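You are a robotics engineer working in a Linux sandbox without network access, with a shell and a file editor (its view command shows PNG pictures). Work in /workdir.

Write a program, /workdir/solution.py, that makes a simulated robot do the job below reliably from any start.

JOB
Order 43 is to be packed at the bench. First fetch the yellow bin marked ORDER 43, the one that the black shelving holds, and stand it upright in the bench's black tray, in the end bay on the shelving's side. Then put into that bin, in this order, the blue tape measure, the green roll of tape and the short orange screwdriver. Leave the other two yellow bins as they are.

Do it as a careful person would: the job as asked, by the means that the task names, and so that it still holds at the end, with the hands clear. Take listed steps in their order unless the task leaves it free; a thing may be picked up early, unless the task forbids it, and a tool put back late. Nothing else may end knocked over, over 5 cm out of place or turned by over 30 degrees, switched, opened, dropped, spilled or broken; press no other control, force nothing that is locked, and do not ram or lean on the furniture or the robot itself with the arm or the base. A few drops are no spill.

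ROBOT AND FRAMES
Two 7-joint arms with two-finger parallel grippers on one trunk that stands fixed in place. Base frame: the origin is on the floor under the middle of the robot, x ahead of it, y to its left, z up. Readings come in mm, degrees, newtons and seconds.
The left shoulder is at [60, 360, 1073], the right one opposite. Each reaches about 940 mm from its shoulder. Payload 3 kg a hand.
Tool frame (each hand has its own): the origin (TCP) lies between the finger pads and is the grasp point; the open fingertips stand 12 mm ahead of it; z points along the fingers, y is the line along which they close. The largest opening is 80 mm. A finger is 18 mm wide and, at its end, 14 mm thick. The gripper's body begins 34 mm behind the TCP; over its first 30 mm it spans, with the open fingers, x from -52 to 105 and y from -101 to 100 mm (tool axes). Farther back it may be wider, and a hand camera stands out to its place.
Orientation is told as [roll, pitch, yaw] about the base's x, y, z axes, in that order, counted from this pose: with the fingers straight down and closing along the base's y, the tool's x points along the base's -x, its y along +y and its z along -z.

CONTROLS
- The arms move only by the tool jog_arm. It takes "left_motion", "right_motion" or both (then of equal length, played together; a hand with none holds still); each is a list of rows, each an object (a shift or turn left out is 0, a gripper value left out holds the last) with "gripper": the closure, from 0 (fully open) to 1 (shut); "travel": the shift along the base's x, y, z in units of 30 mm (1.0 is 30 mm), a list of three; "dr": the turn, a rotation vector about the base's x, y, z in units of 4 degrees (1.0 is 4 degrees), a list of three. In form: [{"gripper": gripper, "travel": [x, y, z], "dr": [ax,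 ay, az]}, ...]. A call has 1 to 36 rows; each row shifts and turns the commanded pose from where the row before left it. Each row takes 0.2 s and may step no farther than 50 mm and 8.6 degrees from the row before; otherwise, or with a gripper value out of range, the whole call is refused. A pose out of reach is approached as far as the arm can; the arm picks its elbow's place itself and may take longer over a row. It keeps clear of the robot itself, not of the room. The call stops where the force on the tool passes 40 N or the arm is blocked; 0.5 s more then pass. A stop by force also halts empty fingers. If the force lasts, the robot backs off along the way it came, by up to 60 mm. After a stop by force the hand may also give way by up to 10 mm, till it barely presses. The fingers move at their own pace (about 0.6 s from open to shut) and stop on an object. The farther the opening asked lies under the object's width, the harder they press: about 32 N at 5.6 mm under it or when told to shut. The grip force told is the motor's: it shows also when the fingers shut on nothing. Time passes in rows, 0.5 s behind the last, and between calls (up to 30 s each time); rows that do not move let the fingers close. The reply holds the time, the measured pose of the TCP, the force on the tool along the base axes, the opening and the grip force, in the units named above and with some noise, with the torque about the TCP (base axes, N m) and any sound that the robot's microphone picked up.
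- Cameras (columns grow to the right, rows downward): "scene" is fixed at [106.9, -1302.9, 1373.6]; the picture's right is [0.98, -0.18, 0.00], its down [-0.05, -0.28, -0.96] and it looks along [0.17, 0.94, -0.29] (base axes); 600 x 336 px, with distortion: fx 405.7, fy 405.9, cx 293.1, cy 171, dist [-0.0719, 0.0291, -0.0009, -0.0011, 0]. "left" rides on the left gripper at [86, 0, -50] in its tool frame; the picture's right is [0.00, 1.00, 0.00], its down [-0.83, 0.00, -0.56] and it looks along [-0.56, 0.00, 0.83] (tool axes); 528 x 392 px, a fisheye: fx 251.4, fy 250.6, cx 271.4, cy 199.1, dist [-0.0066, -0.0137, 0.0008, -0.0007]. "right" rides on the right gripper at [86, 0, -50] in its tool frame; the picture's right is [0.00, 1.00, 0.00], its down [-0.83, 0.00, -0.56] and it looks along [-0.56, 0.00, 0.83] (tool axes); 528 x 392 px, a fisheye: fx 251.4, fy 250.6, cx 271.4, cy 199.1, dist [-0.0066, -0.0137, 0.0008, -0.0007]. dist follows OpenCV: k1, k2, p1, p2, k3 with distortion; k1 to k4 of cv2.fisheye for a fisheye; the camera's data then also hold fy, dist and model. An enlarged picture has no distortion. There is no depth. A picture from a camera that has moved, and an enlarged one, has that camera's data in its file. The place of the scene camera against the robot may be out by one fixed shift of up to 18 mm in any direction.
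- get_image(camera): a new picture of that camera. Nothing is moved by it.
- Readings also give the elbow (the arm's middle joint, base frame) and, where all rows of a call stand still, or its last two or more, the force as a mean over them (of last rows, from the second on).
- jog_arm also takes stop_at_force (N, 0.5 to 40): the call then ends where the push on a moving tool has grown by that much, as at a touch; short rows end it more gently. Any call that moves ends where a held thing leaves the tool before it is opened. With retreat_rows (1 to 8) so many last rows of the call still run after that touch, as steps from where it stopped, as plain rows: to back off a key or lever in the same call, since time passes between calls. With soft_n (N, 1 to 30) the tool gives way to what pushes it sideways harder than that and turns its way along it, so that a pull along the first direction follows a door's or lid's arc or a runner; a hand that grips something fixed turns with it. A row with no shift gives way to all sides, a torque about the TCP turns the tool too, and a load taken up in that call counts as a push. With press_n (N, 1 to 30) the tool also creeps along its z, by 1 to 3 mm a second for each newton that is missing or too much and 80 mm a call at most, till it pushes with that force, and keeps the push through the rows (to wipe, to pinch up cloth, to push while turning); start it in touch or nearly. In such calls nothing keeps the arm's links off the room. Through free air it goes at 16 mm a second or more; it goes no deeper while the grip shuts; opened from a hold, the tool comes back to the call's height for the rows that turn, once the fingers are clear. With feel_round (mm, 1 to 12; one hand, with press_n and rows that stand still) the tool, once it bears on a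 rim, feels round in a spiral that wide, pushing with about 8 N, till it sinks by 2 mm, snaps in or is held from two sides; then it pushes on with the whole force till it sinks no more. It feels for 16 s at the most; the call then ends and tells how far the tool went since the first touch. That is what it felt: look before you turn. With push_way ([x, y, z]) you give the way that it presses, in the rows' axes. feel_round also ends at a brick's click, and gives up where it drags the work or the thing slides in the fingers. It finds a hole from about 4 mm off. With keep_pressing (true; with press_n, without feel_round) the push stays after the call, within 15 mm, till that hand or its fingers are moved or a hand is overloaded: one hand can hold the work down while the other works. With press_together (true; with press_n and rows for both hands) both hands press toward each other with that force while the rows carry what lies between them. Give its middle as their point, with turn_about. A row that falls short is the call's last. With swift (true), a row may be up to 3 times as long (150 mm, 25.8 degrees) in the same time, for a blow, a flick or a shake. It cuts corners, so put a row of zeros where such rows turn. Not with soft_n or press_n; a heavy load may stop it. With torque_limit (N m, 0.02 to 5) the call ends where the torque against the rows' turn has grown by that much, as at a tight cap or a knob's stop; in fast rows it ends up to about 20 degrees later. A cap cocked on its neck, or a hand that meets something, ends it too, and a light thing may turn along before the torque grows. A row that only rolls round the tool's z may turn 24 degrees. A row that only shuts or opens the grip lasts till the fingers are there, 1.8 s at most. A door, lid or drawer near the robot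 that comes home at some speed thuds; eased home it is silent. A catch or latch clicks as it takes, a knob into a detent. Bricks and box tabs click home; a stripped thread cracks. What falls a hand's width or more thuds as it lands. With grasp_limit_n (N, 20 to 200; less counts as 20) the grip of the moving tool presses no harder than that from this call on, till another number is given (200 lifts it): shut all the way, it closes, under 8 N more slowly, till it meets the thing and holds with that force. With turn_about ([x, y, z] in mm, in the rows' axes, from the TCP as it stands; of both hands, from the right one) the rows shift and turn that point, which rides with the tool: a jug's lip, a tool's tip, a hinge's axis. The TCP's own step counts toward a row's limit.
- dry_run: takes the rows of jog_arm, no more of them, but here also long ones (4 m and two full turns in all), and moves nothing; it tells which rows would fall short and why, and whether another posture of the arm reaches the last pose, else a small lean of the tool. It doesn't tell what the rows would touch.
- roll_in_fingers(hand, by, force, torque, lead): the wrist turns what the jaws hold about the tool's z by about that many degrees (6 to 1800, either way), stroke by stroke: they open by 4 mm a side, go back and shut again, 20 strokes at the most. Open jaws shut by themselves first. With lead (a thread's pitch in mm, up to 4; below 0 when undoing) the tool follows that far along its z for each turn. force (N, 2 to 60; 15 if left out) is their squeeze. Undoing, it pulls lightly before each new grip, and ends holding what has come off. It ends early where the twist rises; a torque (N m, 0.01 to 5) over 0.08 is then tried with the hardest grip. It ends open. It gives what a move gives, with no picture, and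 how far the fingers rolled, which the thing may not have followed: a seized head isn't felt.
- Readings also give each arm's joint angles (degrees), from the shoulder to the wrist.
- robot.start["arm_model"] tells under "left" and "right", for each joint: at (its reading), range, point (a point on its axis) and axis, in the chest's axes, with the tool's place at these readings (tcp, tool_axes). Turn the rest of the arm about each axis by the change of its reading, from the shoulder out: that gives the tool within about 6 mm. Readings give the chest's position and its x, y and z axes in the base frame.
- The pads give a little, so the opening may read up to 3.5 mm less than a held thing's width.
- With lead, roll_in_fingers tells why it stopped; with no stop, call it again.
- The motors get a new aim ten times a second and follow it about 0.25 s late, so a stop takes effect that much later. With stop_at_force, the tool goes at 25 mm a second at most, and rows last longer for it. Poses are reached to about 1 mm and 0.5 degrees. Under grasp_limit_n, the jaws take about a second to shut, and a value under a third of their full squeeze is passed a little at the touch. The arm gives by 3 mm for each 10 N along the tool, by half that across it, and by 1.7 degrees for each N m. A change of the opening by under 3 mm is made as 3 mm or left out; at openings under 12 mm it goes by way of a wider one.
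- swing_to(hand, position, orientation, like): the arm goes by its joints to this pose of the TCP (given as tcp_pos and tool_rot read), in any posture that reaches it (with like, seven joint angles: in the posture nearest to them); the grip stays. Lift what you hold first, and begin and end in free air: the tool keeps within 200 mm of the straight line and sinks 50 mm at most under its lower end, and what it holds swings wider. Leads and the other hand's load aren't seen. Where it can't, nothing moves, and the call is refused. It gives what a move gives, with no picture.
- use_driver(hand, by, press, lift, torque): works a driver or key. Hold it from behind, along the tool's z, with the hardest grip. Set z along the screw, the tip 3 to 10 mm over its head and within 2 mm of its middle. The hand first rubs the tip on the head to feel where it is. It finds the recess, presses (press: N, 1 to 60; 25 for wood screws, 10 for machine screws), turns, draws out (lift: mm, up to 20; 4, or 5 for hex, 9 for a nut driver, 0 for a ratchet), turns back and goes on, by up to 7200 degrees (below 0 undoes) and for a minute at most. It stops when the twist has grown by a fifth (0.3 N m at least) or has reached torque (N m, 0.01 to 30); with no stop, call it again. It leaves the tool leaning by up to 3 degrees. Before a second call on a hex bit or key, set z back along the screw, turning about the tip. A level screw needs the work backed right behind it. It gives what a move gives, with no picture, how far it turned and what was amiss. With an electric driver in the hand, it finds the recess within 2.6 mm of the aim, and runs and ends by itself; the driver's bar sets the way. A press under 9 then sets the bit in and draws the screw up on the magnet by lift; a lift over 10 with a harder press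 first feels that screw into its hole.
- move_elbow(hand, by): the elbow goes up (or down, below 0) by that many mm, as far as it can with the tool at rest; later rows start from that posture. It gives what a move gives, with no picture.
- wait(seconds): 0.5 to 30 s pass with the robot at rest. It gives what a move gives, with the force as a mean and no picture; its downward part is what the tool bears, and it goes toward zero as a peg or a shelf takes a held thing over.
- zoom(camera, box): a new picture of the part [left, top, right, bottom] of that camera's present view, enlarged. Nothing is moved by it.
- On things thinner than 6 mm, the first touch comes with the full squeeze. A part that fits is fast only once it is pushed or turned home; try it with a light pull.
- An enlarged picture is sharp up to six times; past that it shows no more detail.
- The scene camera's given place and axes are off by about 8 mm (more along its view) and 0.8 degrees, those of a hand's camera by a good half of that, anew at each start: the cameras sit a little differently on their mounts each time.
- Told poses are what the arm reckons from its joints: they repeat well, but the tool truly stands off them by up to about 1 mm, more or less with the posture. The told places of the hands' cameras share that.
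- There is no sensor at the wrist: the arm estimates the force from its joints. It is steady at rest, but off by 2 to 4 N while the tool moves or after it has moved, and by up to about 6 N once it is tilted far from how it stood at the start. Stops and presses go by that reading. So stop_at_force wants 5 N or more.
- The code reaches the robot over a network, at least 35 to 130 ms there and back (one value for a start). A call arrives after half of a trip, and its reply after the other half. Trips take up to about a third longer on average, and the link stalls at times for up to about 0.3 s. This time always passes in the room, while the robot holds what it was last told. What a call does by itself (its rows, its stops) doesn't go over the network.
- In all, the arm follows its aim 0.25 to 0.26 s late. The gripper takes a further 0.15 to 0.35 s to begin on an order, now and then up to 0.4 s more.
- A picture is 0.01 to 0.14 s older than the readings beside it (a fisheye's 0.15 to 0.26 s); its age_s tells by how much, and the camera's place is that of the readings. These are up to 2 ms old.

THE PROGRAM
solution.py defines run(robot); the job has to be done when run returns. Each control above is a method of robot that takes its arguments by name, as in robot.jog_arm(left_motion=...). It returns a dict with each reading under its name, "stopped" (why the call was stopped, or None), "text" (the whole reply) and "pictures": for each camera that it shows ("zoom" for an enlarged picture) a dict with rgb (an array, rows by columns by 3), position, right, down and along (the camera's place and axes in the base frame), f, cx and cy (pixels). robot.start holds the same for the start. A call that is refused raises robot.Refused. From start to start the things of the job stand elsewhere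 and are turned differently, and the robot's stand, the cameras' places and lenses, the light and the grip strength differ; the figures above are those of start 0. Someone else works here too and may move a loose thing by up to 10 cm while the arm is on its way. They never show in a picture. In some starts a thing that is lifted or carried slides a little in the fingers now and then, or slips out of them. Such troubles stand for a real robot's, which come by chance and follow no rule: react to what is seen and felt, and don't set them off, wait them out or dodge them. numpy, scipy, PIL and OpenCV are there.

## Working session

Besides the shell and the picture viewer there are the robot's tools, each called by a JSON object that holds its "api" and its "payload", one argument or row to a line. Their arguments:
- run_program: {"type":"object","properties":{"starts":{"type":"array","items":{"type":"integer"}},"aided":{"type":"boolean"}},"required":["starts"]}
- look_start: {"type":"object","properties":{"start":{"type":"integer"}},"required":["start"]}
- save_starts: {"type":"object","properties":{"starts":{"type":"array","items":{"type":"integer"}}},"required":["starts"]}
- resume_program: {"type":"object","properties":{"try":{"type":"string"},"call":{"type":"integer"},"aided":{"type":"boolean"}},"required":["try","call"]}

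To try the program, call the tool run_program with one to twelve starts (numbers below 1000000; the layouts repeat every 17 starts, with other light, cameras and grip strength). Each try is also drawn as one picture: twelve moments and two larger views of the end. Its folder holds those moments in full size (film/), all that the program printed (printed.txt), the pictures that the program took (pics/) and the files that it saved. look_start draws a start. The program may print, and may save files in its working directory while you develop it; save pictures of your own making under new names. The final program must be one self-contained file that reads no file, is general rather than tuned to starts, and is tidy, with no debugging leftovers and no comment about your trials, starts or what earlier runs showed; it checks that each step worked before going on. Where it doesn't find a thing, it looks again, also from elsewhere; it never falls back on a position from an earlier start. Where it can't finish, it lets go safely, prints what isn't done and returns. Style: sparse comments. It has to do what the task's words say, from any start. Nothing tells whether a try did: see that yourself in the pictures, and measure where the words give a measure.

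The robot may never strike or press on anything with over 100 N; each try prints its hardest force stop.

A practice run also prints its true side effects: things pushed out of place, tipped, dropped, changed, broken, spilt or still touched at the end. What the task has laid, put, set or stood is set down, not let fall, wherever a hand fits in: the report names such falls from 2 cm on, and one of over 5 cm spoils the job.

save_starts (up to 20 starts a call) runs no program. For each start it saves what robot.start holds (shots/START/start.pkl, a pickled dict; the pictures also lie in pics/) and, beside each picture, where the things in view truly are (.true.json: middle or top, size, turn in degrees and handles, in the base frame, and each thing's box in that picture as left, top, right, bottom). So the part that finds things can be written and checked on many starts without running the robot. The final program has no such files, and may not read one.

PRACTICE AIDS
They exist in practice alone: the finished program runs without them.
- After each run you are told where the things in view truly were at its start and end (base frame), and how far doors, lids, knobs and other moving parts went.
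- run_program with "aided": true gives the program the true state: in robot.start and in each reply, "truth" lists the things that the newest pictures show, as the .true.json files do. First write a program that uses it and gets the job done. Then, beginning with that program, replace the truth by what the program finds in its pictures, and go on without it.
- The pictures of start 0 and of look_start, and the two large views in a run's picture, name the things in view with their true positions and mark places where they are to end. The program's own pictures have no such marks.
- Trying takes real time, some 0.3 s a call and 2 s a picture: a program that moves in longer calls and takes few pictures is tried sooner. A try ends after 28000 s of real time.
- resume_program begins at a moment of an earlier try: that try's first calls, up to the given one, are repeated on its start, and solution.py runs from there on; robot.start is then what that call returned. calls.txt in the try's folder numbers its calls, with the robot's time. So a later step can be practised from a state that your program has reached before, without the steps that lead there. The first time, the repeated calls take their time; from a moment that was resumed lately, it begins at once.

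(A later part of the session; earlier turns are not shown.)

```bash
cd /workdir; cat src/d_see.py src/e_rig.py
```

```text
# ---------------------------------------------------------------- seeing

# hue from, hue to, the same where the picture is overexposed, least saturation in shade and in light, least chroma
COLOURS = {'yellow': (32, 66, 66, .62, .2, 16), 'blue': (216, 248, 248, .38, .18, 15),
           'green': (85, 165, 165, .35, .2, 14), 'orange': (6, 30, 46, .55, .3, 35)}


def camera_frame(picture):
    return pose(picture['position'], np.column_stack([picture[axis] for axis in ('right', 'down', 'along')]))


def mount_pose(error):
    return pose(error[:3], Rotation.from_rotvec(error[3:6], degrees=True).as_matrix())


def to_pixels(picture, points):
    """Projects points that are given in the camera's axes."""
    x, y, z = np.moveaxis(points, -1, 0)
    if picture.get('model') == 'fisheye':
        aside = np.hypot(x, y) + 1e-9
        angle = np.arctan2(aside, z)
        scale = angle * np.polyval([*picture['dist'][::-1], 1], angle ** 2) / aside
    else:
        scale = 1 / np.maximum(z, 1e-6)
    return picture['cx'] + picture['f'] * x * scale, picture['cy'] + picture.get('fy', picture['f']) * y * scale


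def white_balance(rgb):
    """The gains that make the picture's bright, nearly grey parts grey, and brighten a dark camera."""
    pixels = rgb.reshape(-1, 3) + 1.
    grey = pixels[(pixels.max(1) < 245) & (pixels.min(1) > .72 * pixels.max(1))]
    bright = grey[grey.sum(1) >= np.percentile(grey.sum(1), 85)]
    white = np.median(bright / bright.sum(1, keepdims=True), 0)
    return white.max() / white * np.clip(190 / np.percentile(pixels.max(1), 95), 1, 1.6)


def colour_mask(rgb, colour):
    first, last, last_bright, shade, light, chroma = COLOURS[colour]
    smooth = cv2.GaussianBlur(rgb.astype(np.float32), (0, 0), .7)
    hue, saturation, value = cv2.split(cv2.cvtColor(smooth, cv2.COLOR_RGB2HSV))
    last = np.interp(value, [240, 252], [last, last_bright])
    least = np.interp(value, [100, 190, 245], [shade, .6 * shade + .4 * light, light])
    inside = np.uint8((hue > first) & (hue < last) & (saturation > least) & (saturation * value > chroma))
    square = np.ones((5, 5), np.uint8)
    half_covered = value > .5 * cv2.dilate(value * inside, square)
    return cv2.erode(inside, square) | (inside & half_covered)


class View:
    """One colour of a picture, as a small pinhole camera aimed at a ball of space would see it."""

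    def __init__(self, shot, colour, centre, radius, size):
        self.shot, self.size = shot, size
        to_eye = np.linalg.inv(shot.eye())
        towards = placed(to_eye, [centre])[0]
        self.aim = pose(axes=Rotation.align_vectors([towards], [UP])[0].as_matrix())
        self.f = size / 2 * np.linalg.norm(towards) / radius
        across = (np.arange(size) - (size - 1) / 2) / self.f
        rays = np.dstack([*np.meshgrid(across, across), np.ones((size, size))]) @ self.aim[:3, :3].T
        self.rays = rays / np.linalg.norm(rays, axis=2, keepdims=True)
        u, v = np.float32(to_pixels(shot.picture, self.rays))
        mask = shot.mask(colour)
        shrink = shot.picture['f'] / self.f
        if shrink > 1.5:
            mask = cv2.GaussianBlur(mask, (0, 0), .4 * shrink)
        self.mask = cv2.remap(mask, u, v, cv2.INTER_LINEAR)
        self.open = (u > 1) & (v > 1) & (u < mask.shape[1] - 2) & (v < mask.shape[0] - 2) & (self.rays[..., 2] > .5)
        for *place, bulk in balls_at(to_eye @ shot.tool, shot.in_front):
            self.open &= self.rays @ place < np.sqrt(max(np.dot(place, place) - (bulk + 3) ** 2, 0))

    def eye(self, mount=None):
        return self.shot.eye(mount) @ self.aim

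    def draw(self, things, mount=None):
        """Paints (pose, pieces) from far to near."""
        to_eye = np.linalg.inv(self.eye(mount))
        pieces = [(placed(to_eye @ T, points), coloured) for T, parts in things for points, coloured in parts]
        canvas = np.zeros((2 * self.size, 2 * self.size), np.uint8)
        for points, coloured in sorted(pieces, key=lambda part: -part[0][0] @ part[0][0]):
            pixels = 2 * self.f * points[1:, :2] / np.maximum(points[1:, 2:], 10) + self.size - .5
            cv2.fillConvexPoly(canvas, cv2.convexHull(np.int32(np.round(pixels * 16))), 255 * coloured, shift=4)
        return cv2.resize(canvas, self.mask.shape, interpolation=cv2.INTER_AREA).astype(np.float32) / 255

    def misfit(self, things, blur, mount=None):
        wrong = cv2.GaussianBlur((self.draw(things, mount) - self.mask) * self.open, (0, 0), blur)
        stride = max(1, int(blur))
        return wrong[::stride, ::stride].ravel()

    def overlap(self, things, beside=(), mount=None):
        """The areas that drawing and picture share, that they cover together nearby, and of the whole drawing."""
        whole = self.draw(things, mount)
        free = self.open * (1 - self.draw(beside, mount))
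        drawn = whole * free
        near = cv2.dilate(drawn, np.ones((self.size // 12,) * 2, np.uint8)) * free
        return np.array([np.minimum(drawn, self.mask).sum(), np.maximum(drawn, self.mask * near).sum(), whole.sum()])

    def slide(self, T, pieces, rest_of_mask, blur):
        """The level shift that lays the drawn thing best on the picture, and how well."""
        drawn = cv2.GaussianBlur(self.draw([(T, pieces)]), (0, 0), blur)
        seen = np.float32(self.open)
        gain = (2 * cv2.filter2D(rest_of_mask, -1, drawn, borderType=cv2.BORDER_CONSTANT)
                - cv2.filter2D(.75 * seen - .75, -1, drawn ** 2, borderType=cv2.BORDER_CONSTANT) - (drawn ** 2).sum())
        _, best, _, peak = cv2.minMaxLoc(gain)
        eye = self.eye()
        local = placed(np.linalg.inv(eye), T[None, :3, 3])[0]
        ray = eye[:3, :3] @ (local / local[2] + np.r_[np.subtract(peak, self.size // 2) / self.f, 0])
        return eye[:3, 3] + ray * (T[2, 3] - eye[2, 3]) / min(ray[2], -1e-3) - T[:3, 3], best


class Shot:
    """A picture of a hand's camera; mount is that camera's error of place and aim."""

    def __init__(self, picture, tool, opening, mount, load=NO_BALLS):
        self.picture, self.tool, self.mount = picture, tool, mount
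        self.in_front = np.vstack([finger_balls(opening), beads((0, -84, -54), (0, 84, -54), 22), load + [0, 0, 0, 6]])
        self.masks = {}

    def mask(self, colour):
        if colour not in self.masks:
            self.masks[colour] = colour_mask(self.picture['rgb'], colour).astype(np.float32)
        return self.masks[colour]

    def eye(self, mount=None):
        return camera_frame(self.picture) @ mount_pose(self.mount if mount is None else mount)

    def sample(self, image, points):
        local = placed(np.linalg.inv(self.eye()), points)
        u, v = np.float32(to_pixels(self.picture, local))
        return cv2.remap(image, u, v, cv2.INTER_LINEAR) * (local[..., 2] > .45 * np.linalg.norm(local, axis=-1))

    def patches(self, colour, frame, xs, ys, height):
        """Where the colour shows on a level plane, the largest patch first."""
        points = placed(frame, np.dstack([*np.meshgrid(xs, ys), np.full((len(ys), len(xs)), height)]))
        found = self.sample(self.mask(colour), points)
        count, labels = cv2.connectedComponents(cv2.dilate(np.uint8(found > .3), np.ones((13, 13), np.uint8)))
        weights = sorted((found * (labels == label) for label in range(1, count)), key=np.sum, reverse=True)
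        return [np.tensordot(weight, points) / weight.sum() for weight in weights if weight.sum() > 4]


def descend(misfit, x, steps, blurs, stiffness=0., rounds=3):
    """Robust Gauss-Newton on blurred differences, from coarse to fine; stiffness holds x near where it began."""
    x, steps = np.array(x, float), np.array(steps, float)
    first = x.copy()
    for blur in blurs:
        for _ in range(rounds):
            wrong = misfit(x, blur)
            nudges = np.diag(steps * blur / 2)
            J = np.array([misfit(x + nudge, blur) - misfit(x - nudge, blur) for nudge in nudges]) / blur
            weighted = J / np.sqrt(1 + (wrong / .15) ** 2)
            normal = weighted @ J.T
            hold = np.diag(np.broadcast_to(stiffness, x.shape) * steps ** 2)
            step = np.linalg.solve(normal + hold + 1e-3 * np.diag(np.diag(normal)) + 1e-6 * np.eye(len(x)),
                                   weighted @ wrong + hold @ ((x - first) / steps))
            x -= steps * np.clip(step, -3 * blur, 3 * blur)
            if np.abs(step).max() < .1 * blur:
                break
    return x


def agreement(views, things, beside=(), mount=None):
    shared, together, whole = sum(view.overlap(things, beside, mount) for view in views)
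    return shared / max(together, .4 * whole, 1)


def spot_at(values, floor):
    """From x, y and yaw, and for a thing that lies propped up also its lift, pitch and roll."""
    x, y, yaw, lift, pitch, roll = np.r_[values, 0, 0, 0][:6]
    return pose((x, y, floor + lift), turn(yaw, pitch, roll))


def locate(thing, shot, place, floor, spread, yaws=range(0, 360, 15), beside=()):
    """How the thing lies within spread of the place: its spot, the index of its rest, and the fit from 0 to 1."""
    size, middle = (240, floor + 75) if thing.colour == 'yellow' else (128, floor + thing.rests[0][0][2, 3])
    reach, step = thing.radius + spread, 2.7 * thing.radius / size

    def drawn(x, rest):
        return spot_at(x, floor) @ thing.rests[rest][0], thing.pieces

    def refined(view, x, rest):
        steps = step * np.array([1, 1, 90 / thing.radius, 2, 3, 3])
        x = descend(lambda x, blur: view.misfit([*beside, drawn(x, rest)], blur),
                    x, steps[:len(x)], (6, 3, 1.5), (0, 0, 1e-4, .02, .002, .002)[:len(x)])
        return np.abs(view.misfit([*beside, drawn(x, rest)], 1)).sum(), rest, x

    wide = View(shot, thing.colour, (*place[:2], middle), reach, size)
    blur = size * thing.radius / reach / 40
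    target = cv2.GaussianBlur(wide.mask * wide.open * (1 - wide.draw(beside)), (0, 0), blur)
    guesses = []
    for rest, yaw in itertools.product(range(len(thing.rests)), yaws):
        x = np.r_[place[:2], yaw]
        for _ in range(2):
            shift, gain = wide.slide(*drawn(x, rest), target, blur)
            x[:2] = np.clip(x[:2] + shift[:2], place[:2] - reach, place[:2] + reach)
        guesses.append((gain, rest, x))
    guesses.sort(key=lambda guess: -guess[0])

    view, results = View(shot, thing.colour, (*guesses[0][2][:2], middle), 1.35 * thing.radius, size), []
    while guesses and len(results) < 6:
        _, rest, x = guesses[0]
        results.append(refined(view, x, rest))
        alike = 180 if thing is ROLL and rest == 0 else np.ptp(yaws) / 7
        guesses = [guess for guess in guesses if guess[1] != rest or abs(wrapped(guess[2][2] - x[2])) > alike]
    _, rest, x = min(results, key=lambda result: result[0])
    for _ in range(4):
        view, before = View(shot, thing.colour, (*x[:2], middle), 1.35 * thing.radius, size), x
        wrong, _, x = refined(view, x, rest)
        if np.abs(x - before)[:2].max() < 1:
            break
    if agreement([view], [drawn(x, rest)], beside) < thing.fair_fit:
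        propped = min((refined(view, np.r_[x, 0, 0, 0], rest) for _, rest, x in results), key=lambda result: result[0])
        if propped[0] < .7 * wrong:
            _, rest, x = refined(view, propped[2], propped[1])
    return spot_at(x, floor), rest, agreement([view], [drawn(x, rest)], beside)


def calibrate(shots, bins, bins_known):
    """The camera's mount error, and the poses of the standing bins, from pictures of them."""
    middle = np.mean(bins, 0)[:3, 3] + 70 * UP
    views = [View(shot, 'yellow', middle, 290, 320) for shot in shots]

    def scene(x):
        moves = np.zeros((len(bins), 3)) if bins_known else x[6:].reshape(-1, 3)
        return [(T @ spot_at(move, 0), BIN.pieces) for T, move in zip(bins, moves)]

    free = 0 if bins_known else len(bins)
    x = descend(lambda x, blur: np.concatenate([view.misfit(scene(x), blur, x[:6]) for view in views]),
                np.zeros(6 + 3 * free), [1.5] * 3 + [.25] * 3 + [1.5, 1.5, .6] * free, (6, 3, 1.5, 1),
                [.05] * 3 + [8] * 3 + [0] * 3 * free)
    return x[:6], [T for T, _ in scene(x)], agreement(views, scene(x), mount=x[:6])


# ---------------------------------------------------------------- the robot

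class Rig:
    """The robot's controls, in poses."""

    def __init__(self, robot):
        self.robot, self.state = robot, robot.start
        self.arms = {hand: Arm(robot.start, hand) for hand in OTHER}
        self.cameras = {hand: np.linalg.inv(self.tool(hand)) @ camera_frame(robot.start['pictures'][hand])
                        for hand in OTHER}
        self.gains = {hand: white_balance(robot.start['pictures'][hand]['rgb']) for hand in OTHER}
        self.mounts = {hand: np.zeros(6) for hand in OTHER}

    def joints(self, hand):
        return np.array(self.state[f'{hand}_joint angles'])

    def tool(self, hand):
        axes = Rotation.from_euler('xyz', self.state[f'{hand}_tool_rot'], degrees=True).as_matrix()
        return pose(self.state[f'{hand}_tcp_pos'], axes @ DOWN)

    def opening(self, hand):
        return self.state[f'{hand}_grip_width']

    def play(self, hand, rows, **options):
        for first in range(0, len(rows), 36):
            self.state = self.robot.jog_arm(**{f'{hand}_motion': rows[first:first + 36]}, **options)
            if self.state['stopped']:
                return False
        return True

    def jog(self, hand, goals, step=20., touch=None):
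        """Goes straight to the goal, or to several in turn; False if it was stopped on the way."""
        stations, rows = [self.tool(hand), *np.reshape(goals, (-1, 4, 4))], []
        for now, goal in zip(stations, stations[1:]):
            shift, swing = (goal - now)[:3, 3], rotation_between(now, goal)
            count = int(np.ceil(max(np.linalg.norm(shift) / step, np.linalg.norm(swing) / 4, 1)))
            rows += [{'travel': (shift / count / 30).tolist(), 'dr': (swing / count / 4).tolist()}] * count
        return self.play(hand, rows, **({'stop_at_force': touch} if touch else {}))

    def swing(self, hand, q, halvings=2):
        """Goes by the joints to the posture; False if it was stopped or ended elsewhere."""
        goal = self.arms[hand].pose(q)
        angles = Rotation.from_matrix(goal[:3, :3] @ DOWN).as_euler('xyz', degrees=True)
        try:
            self.state = self.robot.swing_to(hand=hand, position=goal[:3, 3].tolist(),
                                             orientation=angles.tolist(), like=q.tolist())
        except self.robot.Refused:
            if halvings:
                return self.swing(hand, (self.joints(hand) + q) / 2, halvings - 1) and self.swing(hand, q, halvings - 1)
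            self.jog(hand, goal)
        return not self.state['stopped'] and distance(self.tool(hand), goal) < 20

    def grip(self, hand, opening):
        self.play(hand, [{'gripper': float(np.clip(1 - opening / 80, 0, 1))}] * 3)

    def shot(self, hand, load=NO_BALLS):
        self.state = self.robot.wait(seconds=.5)
        picture = self.robot.get_image(camera=hand)['pictures'][hand]
        picture = dict(picture, rgb=np.minimum(picture['rgb'] * self.gains[hand], 255))
        return Shot(picture, self.tool(hand), self.opening(hand), self.mounts[hand], load)
```

```bash
cd /workdir; cat src/f_plan.py
```

```text
# ---------------------------------------------------------------- the workplace and the ways through it

HOVER = 90.     # how far before a grasp the hand stops to look
LOOSE = 12.     # how far the fingers open to let go inside the bin
BAY_LIMITS = 155, 82, TRAY + BIN_TOP + 10


@dataclass
class Pick:
    hand: str
    hover: np.ndarray   # the posture from which the fingers go in
    grasp: np.ndarray   # the tool's pose
    held: np.ndarray    # the thing's pose in the shut fingers
    width: float
    direct: bool        # whether the thing can go into the bin in this grip
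    cost: float


class Cell:
    """What is known of the workplace, and plans for it."""

    def __init__(self, rig):
        self.rig = rig
        self.bay = None
        self.other_bins = []
        self.lying = {}     # thing: (spot, index of its rest)

    def pose_of(self, thing):
        spot, rest = self.lying[thing]
        return spot @ thing.rests[rest][0]

    def in_bay(self, thing):
        corners = BIN_CORNERS if thing is BIN else [(0, 0, 0)]
        return (np.abs(placed(np.linalg.inv(self.bay) @ self.pose_of(thing), corners)) < BAY_LIMITS).all()

    def bin_on_shelf(self):
        return BIN not in self.lying or self.pose_of(BIN)[2, 3] > (TRAY + SHELF) / 2

    def on_bench(self, spot):
        """Whether the spot is on the bench and outside the bin."""
        x, y, _ = (spot - self.bay)[:3, 3]
        in_bin = np.abs(np.linalg.inv(self.pose_of(BIN)) @ spot)[:2, 3] < (120, 64)
        return x < 505 and y > -105 and not in_bin.all()

    def bay_point(self, x, y, z):
        return placed(self.bay, [(x, y, z)])[0]

    def floor_under(self, point):
        x, y, _ = point - self.bay[:3, 3]
        return max((b[2] for a, b in TOPS if a[0] < x < b[0] and a[1] < y < b[1]), default=DECK)

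    def gaps(self, balls, skip=None):
        """How far the balls are from the things around and from the tops below."""
        boxes, tops = [box for T in self.other_bins for box in boxes_at(T, BIN_OUTSIDE)], []
        if self.bay is not None:
            boxes += boxes_at(self.bay, FITTINGS)
            tops += boxes_at(self.bay, TOPS)
        if BIN in self.lying and skip is not BIN:
            boxes += boxes_at(self.pose_of(BIN), BIN_WALLS)
        items = [balls_at(self.pose_of(item), item.balls) for item in ITEMS if item in self.lying and item is not skip]
        around = np.minimum(box_gaps(balls, boxes), ball_gaps(balls, np.vstack([NO_BALLS, *items])))
        return around.min(-1), box_gaps(balls, tops).min(-1)

    def room(self, hand, q, tool_balls, skip=None, other_arm=NO_BALLS):
        arm = self.rig.arms[hand]
        tool = balls_at(arm.pose(q), tool_balls)
        balls = np.concatenate([arm.balls(q)[..., 3:, :] + [0, 0, 0, 10], tool], -2)
        around, below = self.gaps(balls, skip)
        own = ball_gaps(tool, beads(arm.shoulder - [0, 0, 300], arm.shoulder, 90)).min(-1)
        return np.min([around, own, ball_gaps(balls, other_arm).min(-1)], 0), below

    def way(self, hand, goal, tool_balls, skip=None):
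        """Postures that lead to the goal, as low and directly as the room allows."""
        arm, start = self.rig.arms[hand], self.rig.joints(hand)
        ends, other = arm.pose(np.array([start, goal])), OTHER[hand]
        other_arm = np.vstack([self.rig.arms[other].balls(self.rig.joints(other)) + [0, 0, 0, 20],
                               balls_at(self.rig.tool(other), beads((0, -60, -60), (0, 60, -60), 100))])
        wanted = min(30., .8 * np.min(self.room(hand, np.array([start, goal]), tool_balls, skip, other_arm)) - 1)
        legs = int(np.ceil(max(np.abs(goal - start).max() / 70, distance(*ends) / 250, .1)))
        line = np.linspace(start, goal, legs + 1)
        first, last = ends[:, :3, 3]
        best = -np.inf, None
        # The hand is raised and drawn in on its way, and does its turning over the whole of it or a part.
        detours = itertools.product((0, 40, 80, 130, 200, 300), (0, 70, 150), ((0, 1), (.7, 1), (0, .3)))
        for lift, pull, part in sorted(detours, key=lambda way: way[0] + way[1] / 2 - 20 * np.ptp(way[2])):
            places = first + np.linspace(*part, legs + 1)[:, None] * (last - first)
            inward = (arm.shoulder + [300, 0, 0] - places) * [1, 1, 0]
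            places += pull * inward / np.maximum(np.linalg.norm(inward, axis=1, keepdims=True), 150)
            places[:, 2] = np.maximum(places[:, 2], min(first[2], last[2]) + lift)
            way = np.vstack([start, arm.solve(line, pose(places, arm.pose(line)[:, :3, :3]), 12, SWING_BEND)[0], goal])
            way = way[np.r_[True, np.abs(np.diff(way[:-1], axis=0)).max(1) > 3, True]]
            if len(way) > 2 and np.abs(way[-1] - way[-2]).max() < 3:
                way = np.delete(way, -2, 0)
            dense = np.vstack([np.linspace(a, b, int(np.abs(b - a).max() / 2.5) + 3) for a, b in zip(way, way[1:])])
            room = np.min(self.room(hand, dense, tool_balls, skip, other_arm))
            if room > best[0]:
                best = room, way[1:]
            if room >= wanted:
                break
        if best[0] < min(wanted, 6.):
            raise NoWay(f'no free way for the {hand} arm')
        return best[1]

    def posture(self, hand, goals, tool_balls, costs=0., skip=None, least=25.):
        """The best free posture for any of the goals."""
        arm = self.rig.arms[hand]
        q, index = arm.postures(goals)
        if len(q):
            room = np.minimum(*self.room(hand, q, tool_balls, skip))
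            cost = (np.broadcast_to(costs, len(goals))[index] + arm.strain(q) + np.maximum(least + 25 - room, 0) / 10
                    + np.abs(q - self.rig.joints(hand)).max(1) / 100 + 1e3 * ((room < least) | (q[:, 3] < SWING_BEND)))
            if cost.min() < 1e3:
                return q[cost.argmin()]
        raise NoWay(f'no free posture for the {hand} arm')

    def outlook(self, hand, point, yaws, pitches, distances):
        """A posture in which the camera looks at the point; earlier values are preferred."""
        yaw, pitch, away = grid(yaws, pitches, distances)
        camera = self.rig.cameras[hand]
        goals = tool_pose((0, 0, 0), yaw, pitch)
        goals[:, :3, 3] = point - placed(goals, (camera[:3, 3] + away[:, None] * camera[:3, 2])[:, None])[:, 0]
        order = grid(*(range(len(values)) for values in (yaws, pitches, distances))).sum(0)
        return self.posture(hand, goals, hand_balls(80), order)

    def approaches(self, hand, grasps, costs, tool_balls, skip):
        """The cheapest grasp that the arm can go straight into: its index, the posture before it, its cost."""
        arm, best = self.rig.arms[hand], (None, None, np.inf)
        order = np.argsort(costs)
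        for chunk in np.array_split(order, len(order) // 100 + 1):
            if not len(chunk) or costs[chunk[0]] > best[2]:
                break
            q, index = arm.postures(grasps[chunk])
            if not len(q):
                continue
            index = chunk[index]
            way, good = arm.follow(q, backed(grasps[index], HOVER))
            around, below = np.min(self.room(hand, way, tool_balls, skip), -1)
            stay = np.abs(way[:, -1] - self.rig.joints(hand)).max(1)
            cost = (costs[index] + arm.strain(way).max(1) + np.maximum(25 - around, 0) ** 2 / 40
                    + np.minimum(stay, 30) / 15 + stay / 200)
            stretched = way[:, -1, 3] < SWING_BEND - 8 * (stay < 25)
            cost[~good | stretched | (around < 4) | (below < 2)] = np.inf
            if cost.min() < best[2]:
                best = index[cost.argmin()], way[cost.argmin(), -1], cost.min()
        return best

    def pick(self, hand, item, direct):
        """The best way for this hand to take the item: fit for the bin if direct, else any."""
        spot, rest = self.lying[item]
        T, holds = self.pose_of(item), np.array(item.rests[rest][1], float)
        holds = holds[holds[:, 5] > 0] if direct else holds
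        least, best, most = item.pitches
        skews = [0] if direct or len(holds) > 12 else np.arange(-50, 51, 10)
        pitches = np.arange(least, most + 1, 5) if direct else np.arange(-30, 51, 10)
        which, skew, pitch, roll = grid(range(len(holds)), skews, pitches, [0] if direct else range(-16, 17, 8))
        x, height, yaw, width, cost, _ = holds[which.astype(int)].T
        places = np.c_[x, 0 * x, height + np.abs(roll) / 2]
        seat = pose(np.negative(item.seat))
        grasps = spot @ tool_pose(places, yaw + skew, pitch, roll) @ seat
        slack = ball_gaps(balls_at(grasps, hand_balls(80)), balls_at(T, item.balls)).min(-1)
        around, below = self.gaps(balls_at(grasps, hand_balls(80)), item)
        cost = cost + (skew / 12) ** 2 + np.abs(roll) / 2 + ((pitch - best) / 18) ** 2 + np.maximum(8 - slack, 0)
        usable = np.flatnonzero((slack > 2.5) & (around > 4) & (below > 2))
        index, hover, total = self.approaches(hand, grasps[usable], cost[usable], hand_balls(80), item)
        if index is None:
            return None
        k = usable[index]
        square = spot @ tool_pose(places[k], yaw[k], pitch[k], roll[k]) @ seat
        return Pick(hand, hover, grasps[k], np.linalg.inv(square) @ T, width[k], direct, total)

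    def best_pick(self, item, hand_there=None):
        """A grip that suits the bin if one is easy; the left hand goes on with an item once it has come for it."""
        begun = hand_there == 'left' and self.pick('left', item, False)
        if begun:
            return begun
        direct = self.pick('right', item, True)
        if direct and direct.cost < 14:
            return direct
        picks = [pick for pick in (self.pick(hand, item, False) for hand in OTHER) if pick]
        if direct and not any(pick.cost < direct.cost - 6 for pick in picks):
            return direct
        if not picks:
            raise Trouble(f'the {item.name} lies where no hand can take it')
        return min(picks, key=lambda pick: pick.cost)

    def handover(self, item, pick):
        """Where on the deck to set the held item so that the right hand can take it for the bin."""
        spot, rest = self.lying[item]
        grasp = self.pose_of(item) @ np.linalg.inv(pick.held)
        x, y, spin = grid((270, 310, 350), np.arange(150, 400, 40), np.arange(-180, 180, 30))
        spots = pose(placed(self.bay, np.c_[x, y, np.full(len(x), DECK)]), turn(spin + heading(spot)))
        goals = spots @ np.linalg.inv(spot) @ grasp
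        around = self.gaps(balls_at(goals, np.vstack([hand_balls(80), balls_at(pick.held, item.balls)])), item)[0]
        cost = np.abs(spin) / 60 + distance(spots, spot) / 150 + np.maximum(45 - around, 0) / 4
        tried = 0
        try:
            for k in np.argsort(cost):
                index, hover, total = self.approaches(pick.hand, goals[[k]], cost[[k]], hand_balls(80), item)
                if index is None or total > cost[k] + 6 + tried / 10:
                    continue
                self.lying[item] = spots[k], rest
                onward = self.pick('right', item, True)
                if onward and onward.cost < 7 + tried / 5 and onward.hover[3] > SWING_BEND + 8:
                    return goals[k], hover, spots[k]
                tried += 1
        finally:
            self.lying[item] = spot, rest
        raise Trouble(f'no place to hand the {item.name} over')

    def gate(self, above, tool_balls):
        """A low posture behind the tray with the hand turned as over the bin, and the pose to rise to from there."""
        arm = self.rig.arms['right']
        rise = shifted(above, (self.bay_point(220, 60, 0) - above[:3, 3]) * [1, 1, 0])
        x, y, under = grid((225, 250, 275), (60, 90, 120), (0, 35, 70, 100))
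        gates = shifted(above, placed(self.bay, np.c_[x, y, above[2, 3] - under]) - above[:3, 3])
        over_tray = arm.follow(self.posture('right', above[None], tool_balls, least=10)[None], rise[None])[0][:, -1]
        way, good = arm.follow(over_tray.repeat(len(gates), 0), gates)
        room = np.min(self.room('right', way, tool_balls), (0, 2))
        cost = np.maximum(35 - room, 0) / 4 + arm.strain(way[:, -1]) - under / 15
        cost[~good | (room < 10) | (way[:, -1, 3] < SWING_BEND)] = np.inf
        if np.isinf(cost.min()):
            raise NoWay('no free way to the bin')
        return way[cost.argmin(), -1], rise

    def drop(self, item, pick, slot, berth=0.):
        """The tool's poses over the bin and lowest in it, and how far above the lowest the item should touch."""
        T = self.pose_of(BIN)
        side = np.sign(T[1, 1])
        along, pitch, aside, height = grid([slot, slot - 13], np.arange(0, 31, 2.5), range(-4, 37, 2), range(32, 80, 2))
        goals = T @ tool_pose(np.c_[along, -side * aside, height], 90 * side, pitch)
        walls = boxes_at(T, BIN_WALLS)
        load = balls_at(goals @ pick.held, item.balls)
        hand = balls_at(shifted(goals, 4 * UP), hand_balls(min(pick.width + LOOSE, 80)))
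        gap = (load[..., 2] - load[..., 3]).min(-1) - T[2, 3] - BIN_FLOOR
        hand_room, load_room = box_gaps(hand, walls).min(-1), box_gaps(load, walls).min(-1) + 2
        room = np.minimum(hand_room, load_room - berth)
        lean = np.degrees(np.arccos(np.abs((goals @ pick.held)[:, 2, :3]).max(-1).clip(0, 1)))
        cost = np.abs(gap + 6) / 2 + np.maximum(9 - room, 0) ** 2 / 8 + 1e3 * (np.minimum(hand_room, load_room) < 4)
        cost += lean / (2 if item is TAPE_MEASURE else 4) + (slot - along) / 8
        best = cost.argmin()
        if cost[best] >= 1e3:
            raise Trouble(f'the {item.name} does not fit into the bin as it is held')
        inward = side * T[:3, 1] * min(aside[best], 16)
        return shifted(goals[best], inward + (BIN_TOP + 35 - gap[best]) * UP), goals[best], -gap[best]
```

```bash
cd /workdir; cat src/g_job.py src/z_dbg.py
```

```text
# ---------------------------------------------------------------- the job

PAIR_YS = -83.5, 83.5
PAIR = Thing('pair of bins', 'yellow', 215, [(points + [0, y, 0], True) for y in PAIR_YS for points, _ in BIN.pieces],
             NO_BALLS, [(pose(), [])])
PAIR_TO_BAY = np.array([13.5, -255.5, -TRAY])
BIN_OFF_SHELF = pose((-100, -190, SHELF + 20), turn(207))
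BIN_IN_BAY = pose((0, 0, TRAY), turn(180))


class Job:
    def __init__(self, robot):
        self.rig = Rig(robot)
        self.cell = Cell(self.rig)
        self.calibrated = set()
        self.done = set()
        self.floor_hidden = 0.

    # ---- moving

    def travel(self, hand, goal, load=NO_BALLS, skip=None):
        """Goes to a posture through free air; False if it was stopped."""
        balls = np.vstack([hand_balls(self.rig.opening(hand)), load])
        return all(self.rig.swing(hand, q) for q in self.cell.way(hand, goal, balls, skip))

    def go(self, hand, goal):
        if not (self.travel(hand, goal) or self.travel(hand, goal)):
            raise Trouble(f'the {hand} arm was stopped on its way')

    def parked(self, hand):
        return tool_pose((330, 1.25 * self.rig.arms[hand].shoulder[1], 1300))

    def park(self, hand):
        goal = self.parked(hand)
        if distance(self.rig.tool(hand), goal) > 30:
            self.go(hand, self.cell.posture(hand, goal[None], hand_balls(80)))

    def look(self, hand, point, yaws, pitches, distances):
        self.go(hand, self.cell.outlook(hand, np.asarray(point, float), yaws, pitches, distances))
        return self.rig.shot(hand)

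    def looks(self, hand, outlooks, pitches, distances):
        """Yields each point that the camera can be aimed at, with its picture."""
        for point, yaws in outlooks:
            try:
                yield point, self.look(hand, point, yaws, pitches, distances)
            except NoWay:
                continue

    def lower(self, hand, goal, touch_height):
        """Goes down to a touch or the goal, slowly near the height expected; how far above that height it ended."""
        near = shifted(goal, (max(touch_height, 0) + 20) * UP)
        if self.rig.tool(hand)[2, 3] < near[2, 3] or self.rig.jog(hand, near, 5, touch=9):
            self.rig.jog(hand, goal, 1.5, touch=6)
        dbg('lowered', hand, 'above goal', (self.rig.tool(hand) - goal)[:3, 3], 'expected', touch_height)  #DBG
        return (self.rig.tool(hand) - goal)[2, 3] - max(touch_height, 0)

    def let_go(self, hand, opening=80):
        self.rig.grip(hand, opening)
        self.rig.jog(hand, backed(self.rig.tool(hand), HOVER), 12)
        if opening < 80:
            self.rig.grip(hand, 80)

    def withdraw(self):
        """Sets down whatever a hand still holds, and takes both hands clear."""
        rig = self.rig
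        for hand in OTHER:
            try:
                if rig.opening(hand) > 1 and rig.state[f'{hand}_grasp_force'] > 5:
                    if rig.jog(hand, shifted(rig.tool(hand), (DECK - rig.tool(hand)[2, 3]) * UP), 4, touch=7):
                        raise Trouble('there is nothing under it to set its load on')
                    self.let_go(hand, min(rig.opening(hand) + 40, 80))
                elif rig.opening(hand) < 75:
                    rig.grip(hand, 80)
                self.park(hand)
            except (Trouble, rig.robot.Refused) as trouble:
                print(f'The {hand} hand could not be taken clear: {trouble}.')

    # ---- finding

    def survey(self):
        """Finds the two standing bins and from them the end bay, and calibrates the right camera on them."""
        rig, cell = self.rig, self.cell
        for hand in OTHER:
            level = self.parked(hand)
            level[2, 3] = max(level[2, 3], rig.tool(hand)[2, 3] + 20)
            rig.jog(hand, level, 35)
        outlooks = [(np.array([x, y, 900]), (0, -20)) for x, y in ((430, -50), (600, -150), (450, 150), (350, -250))]
        for point, shot in self.looks('right', outlooks, (10, 20), (520,)):
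            spot, _, fit = locate(PAIR, shot, point, TRAY, 220, (-8, 0, 8))
            dbg('pair', spot[:3, 3], heading(spot), fit)  #DBG
            if fit > .75:
                break
        else:
            raise Trouble('the tray was not found')
        cell.other_bins = [spot @ pose((0, y, 0)) for y in PAIR_YS]
        cell.bay = pose(spot[:3, 3] + PAIR_TO_BAY)
        self.calibrate('right', [shot], (-80, 90, 170))
        cell.bay = pose(np.mean(cell.other_bins, 0)[:3, 3] + PAIR_TO_BAY)
        dbg('bay', cell.bay[:3, 3], [(T[:3, 3], heading(T)) for T in cell.other_bins])  #DBG

    def calibrate(self, hand, shots, yaws):
        cell = self.cell
        middle = np.mean(cell.other_bins, 0)[:3, 3] + 90 * UP
        for yaw, away in zip(yaws, (400, 300, 340)):
            shots.append(self.look(hand, middle, (yaw, yaw + 20, yaw - 20), (12, 24, 0), (away, away + 60)))
        for shot in shots: dbg_shot('cal', shot, self)  #DBG
        bins = cell.other_bins + ([cell.pose_of(BIN)] if BIN in self.done else [])
        mount, bins, fit = calibrate(shots, bins, bool(self.calibrated))
        dbg('mount', hand, mount, fit)  #DBG
        if fit < .8:
            raise Trouble(f'the {hand} camera could not be calibrated')
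        self.rig.mounts[hand], cell.other_bins = mount, bins[:2]
        self.calibrated.add(hand)

    def spot_bin(self, shot, place, floor, spread, yaws=range(0, 360, 15)):
        beside = [(T, BIN.pieces) for T in self.cell.other_bins]
        spot, _, fit = locate(BIN, shot, place, floor, spread, yaws, beside)
        dbg_seen(BIN, shot, spot, 0, fit, self)  #DBG
        if fit > .7:
            self.cell.lying[BIN] = spot, 0
        return fit > .7

    def check_bin(self, shot):
        """Looks for the bin about where it was last."""
        spot = self.cell.pose_of(BIN)
        floor = SHELF if self.cell.bin_on_shelf() else self.cell.floor_under(spot[:3, 3])
        return self.spot_bin(shot, spot[:3, 3], floor, 110, heading(spot) + np.arange(-30, 31, 10))

    def find_bin(self):
        shelf = [(self.cell.bay_point(x, -520, SHELF + 70), (-90, -70, -110)) for x in (-310, -60, -500)]
        tray = [(self.cell.bay_point(0, 0, TRAY + 70), yaws) for yaws in ((70, 50), (0, -20))]
        deck = [(self.cell.bay_point(250, 50, DECK + 70), (10, 40))]
        outlooks = shelf + tray + deck if self.cell.bin_on_shelf() else tray + deck + shelf
        for point, shot in self.looks('right', outlooks, (0, -12, 12), (370, 430)):
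            if self.spot_bin(shot, point, point[2] - 70, 170):
                return
        raise Trouble('the bin was not found')

    def spot_item(self, item, shot, near=None, least=.4):
        """Looks for the item at the patches of its colour and notes it; the fit, or 0 if that is under the least."""
        cell = self.cell
        places = shot.patches(item.colour, cell.bay, np.arange(-160, 540, 3), np.arange(-115, 680, 3), DECK + 25)
        if near is not None:
            places = [place for place in places if np.linalg.norm((place - near)[:2]) < 150]
        found = [locate(item, shot, place, cell.floor_under(place), 30) for place in places[:4]]
        found = [result for result in found if cell.on_bench(result[0])]
        spot, rest, fit = max(found, key=lambda result: result[2], default=(pose(), 0, 0))
        dbg_seen(item, shot, spot, rest, fit, self)  #DBG
        if fit < least:
            return 0
        cell.lying[item] = spot, rest
        return fit

    def find_item(self, item):
        """Looks over the deck from several sides, noting all the items that are still to be packed."""
        self.park('left')
        outlooks = [(self.cell.bay_point(x, y, DECK + 20), yaws) for x, y, yaws in (
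            (330, 250, (10, 30)), (330, 380, (60, 90)), (300, 100, (-60, -40)), (200, 150, (170, 150)),
            (100, 250, (90, 60)))]
        best = {other: .35 for other in ITEMS if other not in self.done}
        for _, shot in self.looks('right', outlooks, (0, 12, -12), (340, 400)):
            best = {other: max(fit, self.spot_item(other, shot, least=fit)) for other, fit in best.items()}
            if best[item] > .55:
                break
        return item in self.cell.lying

    def seen_in_bin(self, item):
        """Counts the item as packed if the bin shows its colour, or a part of its floor is newly hidden."""
        middle = self.cell.pose_of(BIN)[:3, 3] + 20 * UP
        floor = grid(np.arange(-100, 110, 4), np.arange(-48, 49, 4), [12]).T
        for _, shot in self.looks('right', [(middle, yaws) for yaws in ((90, 70), (0, -20))], (34, 26), (330, 380)):
            self.check_bin(shot)
            T = self.cell.pose_of(BIN)
            coloured = shot.patches(item.colour, T, np.arange(-112, 120, 2), np.arange(-56, 57, 2), 30)
            hidden = 1 - shot.sample(shot.mask('yellow'), placed(T, floor)[None]).mean()
            dbg('in bin', item.name, len(coloured), hidden)  #DBG
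            if coloured or hidden > self.floor_hidden + .05:
                self.floor_hidden = hidden
                self.done.add(item)
                return True
        return False

    # ---- the bin

    def take_bin(self):
        """Grips a wall of the bin and lifts it; the bin's pose in the fingers, or None if that failed."""
        rig, cell = self.rig, self.cell
        wall, lean = grid((0, 1), np.array([6, 10, 14, 18, 24]) - (0 if cell.bin_on_shelf() else 6))
        grips = BIN_GRIPS[wall.astype(int)]
        for _ in range(6):
            grasps = cell.pose_of(BIN) @ grips @ pose(axes=turn(0, 0, lean))
            index, hover, _ = cell.approaches('right', grasps, lean / 2 + 25 * wall, hand_balls(48), BIN)
            if index is None:
                raise Trouble('the bin stands where the hand cannot take it')
            grasp = grasps[index]
            dbg('bin grasp', wall[index], lean[index], dbg_angles(grasp))  #DBG
            if distance(rig.tool('right'), backed(grasp, 50)) < 6:
                break
            if distance(rig.tool('right'), backed(grasp, HOVER)) < 15:
                rig.jog('right', backed(grasp, 50))
            else:
                self.go('right', hover)
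            if not self.check_bin(rig.shot('right')):
                return None
        else:
            return None
        rig.grip('right', 48)
        if rig.jog('right', grasp, 4, touch=9):
            rig.grip('right', 0)
            dbg('bin grip', rig.opening('right'), rig.state['right_grasp_force'])  #DBG
            if self.holds_bin() and rig.opening('right') < 12:
                rig.jog('right', shifted(grasp, self.bin_lift() * UP), 6)
                dbg_shot('bin_lifted', rig.shot('right'), self)  #DBG
                if self.holds_bin():
                    return np.linalg.inv(grips[index])
        dbg('bin grasp failed', rig.opening('right'))  #DBG
        self.let_go('right', 48)
        return None

    def bin_lift(self):
        """A bin with things in it is slid, not lifted."""
        return 3 if self.done - {BIN} else 38

    def holds_bin(self):
        return self.rig.opening('right') > 1.2

    def set_bin(self, held):
        rig, cell = self.rig, self.cell
        load, goal = balls_at(held, BIN.balls), cell.bay @ BIN_IN_BAY @ np.linalg.inv(held)
        stations = [cell.bay @ BIN_OFF_SHELF @ np.linalg.inv(held)] if cell.bin_on_shelf() else []
        if distance(rig.tool('right'), goal) > 150:
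            stations.append(shifted(goal, 65 * UP))
        for station in stations:
            q = cell.posture('right', station[None], np.vstack([hand_balls(0), load]), skip=BIN, least=15)
            if not any(not self.holds_bin() or self.travel('right', q, load, BIN) for _ in range(2)):
                raise Trouble('the arm was stopped with the bin')
        dbg_shot('bin_above', rig.shot('right'), self)  #DBG
        cell.lying[BIN] = cell.bay @ BIN_IN_BAY, 0
        if not self.holds_bin(): dbg('bin lost', rig.opening('right'))  #DBG
        if self.holds_bin():
            rig.jog('right', shifted(goal, self.bin_lift() * UP), 8)
            if self.lower('right', shifted(goal, -10 * UP), 10) > 12:     # it hangs askew and has to settle
                rig.jog('right', shifted(goal, 3 * UP), 3, touch=20)
        self.let_go('right', 48)

    def stand_bin(self):
        """Takes the bin from where it was last seen until it is seen in its bay, unless an item lies in the way."""
        for _ in range(6):
            if self.cell.in_bay(BIN):
                self.done.add(BIN)
                return
            self.done.discard(BIN)
            if any(self.cell.in_bay(item) for item in ITEMS if item in self.cell.lying):
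                return
            self.park('left')
            held = self.take_bin()
            if held is not None:
                self.set_bin(held)
            self.find_bin()
        raise Trouble('the bin could not be stood in its bay')

    # ---- the items

    def reach_for(self, item, looking):
        """Brings a hand just before the item, if looking with a picture at each halt; the pick, or None."""
        rig, cell = self.rig, self.cell
        seen_by = None
        for _ in range(9):
            pick = cell.best_pick(item, seen_by)
            hand, near = pick.hand, backed(pick.grasp, 50)
            dbg('pick', item.name, hand, pick.direct, 'cost', pick.cost, pick.grasp[:3, 3], dbg_angles(pick.grasp), pick.hover)  #DBG
            at_hand = hand == seen_by and np.abs(rig.joints(hand) - pick.hover).max() < 25
            if at_hand and distance(rig.tool(hand), near) < 15:
                rig.jog(hand, near)
                return pick
            if at_hand and distance(rig.tool(hand), backed(pick.grasp, HOVER)) < 35:
                rig.jog(hand, near, 12)
            else:
                if seen_by:
                    rig.jog(seen_by, shifted(rig.tool(seen_by), 30 * UP))
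                self.park(OTHER[hand])
                if hand not in self.calibrated:
                    self.calibrate(hand, [], (-90, 0, 90))
                self.go(hand, pick.hover)
            if looking and not self.spot_item(item, rig.shot(hand), cell.pose_of(item)[:3, 3]):
                break
            seen_by = hand
        del cell.lying[item]
        return None

    def grasp(self, item, pick):
        """Goes in and grips, noting in the pick how the item is held; False if it is not."""
        rig, hand = self.rig, pick.hand
        if rig.jog(hand, pick.grasp, 3, touch=8):
            dbg_shot('at ' + item.name, rig.shot(hand), self)  #DBG
            rig.grip(hand, 0)
            dbg('grip', rig.opening(hand), rig.state[hand + '_grasp_force'])  #DBG
            excess = rig.opening(hand) - pick.width
            if -8 < excess < (6 if pick.direct else 20):
                if excess > 3:      # it has not turned square to the fingers
                    pick.held = np.linalg.inv(pick.grasp) @ self.cell.pose_of(item)
                pick.width = rig.opening(hand)
                return True
        dbg('grasp failed', rig.opening(hand))  #DBG
        self.let_go(hand)
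        del self.cell.lying[item]
        return False

    def empty(self, pick):
        return self.rig.opening(pick.hand) < .45 * pick.width or 'left the tool' in (self.rig.state['stopped'] or '')

    def slipped(self, pick):
        """Whether the fingers have lost their item; if so they are opened."""
        lost = self.empty(pick)
        if lost:
            dbg('LOST', self.rig.tool(pick.hand)[:3, 3])  #DBG
            self.rig.grip(pick.hand, 80)
        return lost

    def lift(self, item, pick):
        del self.cell.lying[item]
        self.rig.jog(pick.hand, shifted(backed(pick.grasp, 15), 25 * UP), 6)
        if self.slipped(pick):
            self.rig.jog(pick.hand, backed(pick.grasp, HOVER), 12)
            return False
        dbg_shot('lifted ' + item.name, self.rig.shot(pick.hand), self)  #DBG
        return True

    def carry(self, item, pick, goal):
        """Takes the held item to a posture; False if it slipped out."""
        for _ in range(3):
            arrived = self.travel(pick.hand, goal, balls_at(pick.held, item.balls))
            if self.slipped(pick):
                return False
            if arrived:
                return True
        raise Trouble(f'the arm was stopped with the {item.name}')

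    def hand_over(self, item, pick):
        """Moves the gripped item to where the right hand can take it for the bin."""
        rig, cell, hand = self.rig, self.cell, pick.hand
        goal, hover, spot = cell.handover(item, pick)
        dbg('handover', goal[:3, 3], dbg_angles(goal))  #DBG
        rest = cell.lying[item][1]
        if self.lift(item, pick) and self.carry(item, pick, hover):
            if rig.jog(hand, shifted(goal, 35 * UP), 12):
                dbg_shot('over ' + item.name, rig.shot(hand), self)  #DBG
                self.lower(hand, shifted(goal, -4 * UP), 4)
            if not self.slipped(pick):
                cell.lying[item] = spot, rest
            self.let_go(hand)

    def set_in(self, item, pick):
        """From over the bin, sets the item down on the first place that is free, and comes out again."""
        rig, cell = self.rig, self.cell
        berth = 0
        for slot, early in item.slots:
            self.check_bin(rig.shot('right', balls_at(pick.held, item.balls)))
            dbg_shot('above ' + item.name, rig.shot('right'), self)  #DBG
            above, goal, touch = cell.drop(item, pick, slot, berth)
            dbg('drop', placed(np.linalg.inv(cell.pose_of(BIN)), goal[None, :3, 3]), dbg_angles(goal), touch)  #DBG
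            if rig.jog('right', above) and rig.jog('right', shifted(goal, 45 * UP), 5, touch=9):
                self.lower('right', goal, touch)
            else:
                berth += 7      # so high up it has met a wall
            down = distance(rig.tool('right'), goal) < max(touch, 0) + early or self.empty(pick)
            if down:
                dbg_shot('down ' + item.name, rig.shot('right'), self)  #DBG
                rig.grip('right', min(rig.opening('right') + LOOSE, 80))
                dbg_shot('let ' + item.name, rig.shot('right'), self)  #DBG
            rig.jog('right', shifted(rig.tool('right'), 45 * UP), 8)
            rig.jog('right', above, 12)
            if down or self.empty(pick):
                rig.grip('right', 80)
                return
        raise Trouble(f'the {item.name} met something on its way into the bin')

    def put_in(self, item, pick):
        """Takes the gripped item into the bin, low over the deck and past the other bins."""
        above = self.cell.drop(item, pick, item.slots[0][0])[0]
        if not self.lift(item, pick):
            return
        gate, rise = self.cell.gate(above, np.vstack([hand_balls(pick.width), balls_at(pick.held, item.balls)]))
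        dbg('gate', self.rig.arms['right'].pose(gate)[:3, 3] - self.cell.bay[:3, 3], gate)  #DBG
        if not self.carry(item, pick, gate):
            return
        self.rig.jog('right', [rise, above], 30)
        dbg('above', self.rig.joints('right'))  #DBG
        if not self.slipped(pick):
            self.set_in(item, pick)
        self.seen_in_bin(item)

    def pack(self, item):
        missed_at = None
        for _ in range(10):
            if item in self.cell.lying or self.find_item(item):
                # If it still lies where it was just missed, it shows too little from above: go by the side view.
                seen_at = self.cell.pose_of(item)
                looking = missed_at is None or distance(seen_at, missed_at) > 15
                dbg('looking', looking)  #DBG
                pick = self.reach_for(item, looking)
                gripped = pick is not None and self.grasp(item, pick)
                missed_at = seen_at if looking and not gripped else None
                if gripped:
                    (self.put_in if pick.direct else self.hand_over)(item, pick)
            elif not self.seen_in_bin(item):
                raise Trouble(f'the {item.name} was not found')
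            if item in self.done:
                return
        raise Trouble(f'the {item.name} could not be put into the bin')

    def work(self):
        """Does whatever is still to be done, with a fresh look at everything loose."""
        if 'right' not in self.calibrated:
            self.survey()
        self.find_bin()
        self.stand_bin()
        self.cell.lying = {BIN: self.cell.lying[BIN]}
        for item in ITEMS:
            if item not in self.done:
                self.pack(item)
                self.stand_bin()


def run(robot):
    job = Job(robot)
    dbg_start(job)  #DBG
    for _ in range(3):
        try:
            job.work()
            break
        except Exception as trouble:
            print(f'{type(trouble).__name__}: {trouble}.')
            if not isinstance(trouble, Trouble): import traceback; traceback.print_exc()  #DBG
        finally:
            job.withdraw()
    undone = [thing.name for thing in (BIN, *ITEMS) if thing not in job.done]
    print(f'Not in place: {", ".join(undone)}.' if undone else 'Order 43 is packed.')
    dbg_end()  #DBG


import pickle, time
np.set_printoptions(precision=1, suppress=True, linewidth=220)
DBG = {'log': []}
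TRUE_NAMES = {'bin': 'parts bin', 'tape measure': 'tape measure', 'roll of tape': 'insulating tape', 'screwdriver': 'stubby screwdriver'}
def dbg_fmt(a):
    if isinstance(a, (float, np.floating)): return f'{a:.2f}'
    if isinstance(a, (list, tuple)): return '(' + ' '.join(dbg_fmt(b) for b in a) + ')'
    return str(a)
def dbg(*a): print(f"[{DBG['job'].rig.state['time']:.0f}s c{DBG['n']}]", *[dbg_fmt(b) for b in a], file=DBG['f'], flush=True)
def dbg_angles(T): return Rotation.from_matrix(T[:3, :3] @ DOWN).as_euler('yxz', degrees=True)[[2, 0, 1]]
def dbg_start(job):
    DBG.update(job=job, n=0, truth={}, log=[], t0=time.process_time(), f=open('dbg.txt', 'w'))
    robot = job.rig.robot
    class Spy:
        Refused = robot.Refused; start = robot.start
        def __getattr__(self, name):
            def call(**kw):
                DBG['n'] += 1
                try: r = getattr(robot, name)(**kw)
                except robot.Refused as e:
                    dbg('REFUSED', name, str(e)[:200]); raise
                extra = [l for l in r['text'].split('\n') if not l.startswith(('time', 'left_', 'right_', 'chest', 'picture', 'truth', 'left joints allow', 'right joints allow', 'stops so far', 'hardest press')) and l.strip()]
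                if name not in ('zoom', 'get_image', 'wait') and (r['stopped'] or extra): dbg('>>', name, ' | '.join(extra).replace('the commanded pose now lies on the row'+chr(39)+'s line, as far along as the tool got','').replace('the force on the tool changed by as much as was asked','TOUCH')[:130] if extra else r['stopped'])
                DBG['last'] = r.get('truth')
                for t in r.get('truth') or []:
                    if t['name'] in TRUE_NAMES.values() and not (t['name'] == 'parts bin' and abs(t['yaw'] + 90) < 5 and t['centre'][1] > -150):
                        DBG['truth'][t['name']] = (DBG['n'], t)
                return r
            return call
    job.rig.robot = Spy()
def dbg_true(name):
    n, t = DBG['truth'].get(TRUE_NAMES[name], (None, None))
    return t if n == DBG['n'] else None
def dbg_shot(tag, shot, job, extra=None):
    pic = dict(shot.picture); pic['rgb'] = cv2.imencode('.png', np.uint8(np.round(pic['rgb'])))[1]
    hand = min(OTHER, key=lambda h: distance(job.rig.tool(h), shot.tool))
    DBG['log'].append(dict(tag=tag, n=DBG['n'], pic=pic, tool=shot.tool, in_front=shot.in_front, mount=shot.mount, truth=DBG.get('last'), hand=hand,
                           bay=job.cell.bay, bins=job.cell.other_bins, extra=extra, opening=job.rig.opening(hand), lying={k.name: v for k, v in job.cell.lying.items()}))
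    name = 'bin' if tag.startswith('bin_') else tag.partition(' ')[2]
    t = dbg_true(name) if name in TRUE_NAMES and not tag.startswith('seen') else None
    if t: dbg(' ', tag, 'true', t['centre'], t['yaw'], 'tilt', t.get('tilt'), 'foot', t['foot_top_z'][0], 'in tool', placed(np.linalg.inv(shot.tool), [t['centre']])[0], 'w', job.rig.opening(hand))
def dbg_seen(thing, shot, spot, rest, fit, job):
    dbg_shot('seen ' + thing.name, shot, job, (spot, rest, fit))
    t = dbg_true(thing.name)
    err = '' if not t else f"err {spot[:2, 3] - t['centre'][:2]} {wrapped(heading(spot) - t['yaw'] - 90 * (thing is BIN)) * (thing is not ROLL):.1f} tilt {t.get('tilt')}"
    dbg('seen', thing.name, spot[:3, 3], f'{heading(spot):.1f}', 'rest', rest, 'fit', fit, err)
def dbg_end():
    dbg('cpu', time.process_time() - DBG['t0'])
    pickle.dump(DBG['log'], open('log.pkl', 'wb'))

def dbg_extra(job):
    if not EXTRA and job.cell.bay[0, 3] < 460: return
    global BIN_IN_BAY
    keep = BIN_IN_BAY
    BIN_IN_BAY = pose((-28, 10, TRAY), turn(181)); dbg('EXTRA displace')
    if job.take_bin(): job.set_bin()
    BIN_IN_BAY = keep; job.find_bin(); dbg('EXTRA in bay', job.bin_in_bay()); job.stand_bin()
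EXTRA = False
```

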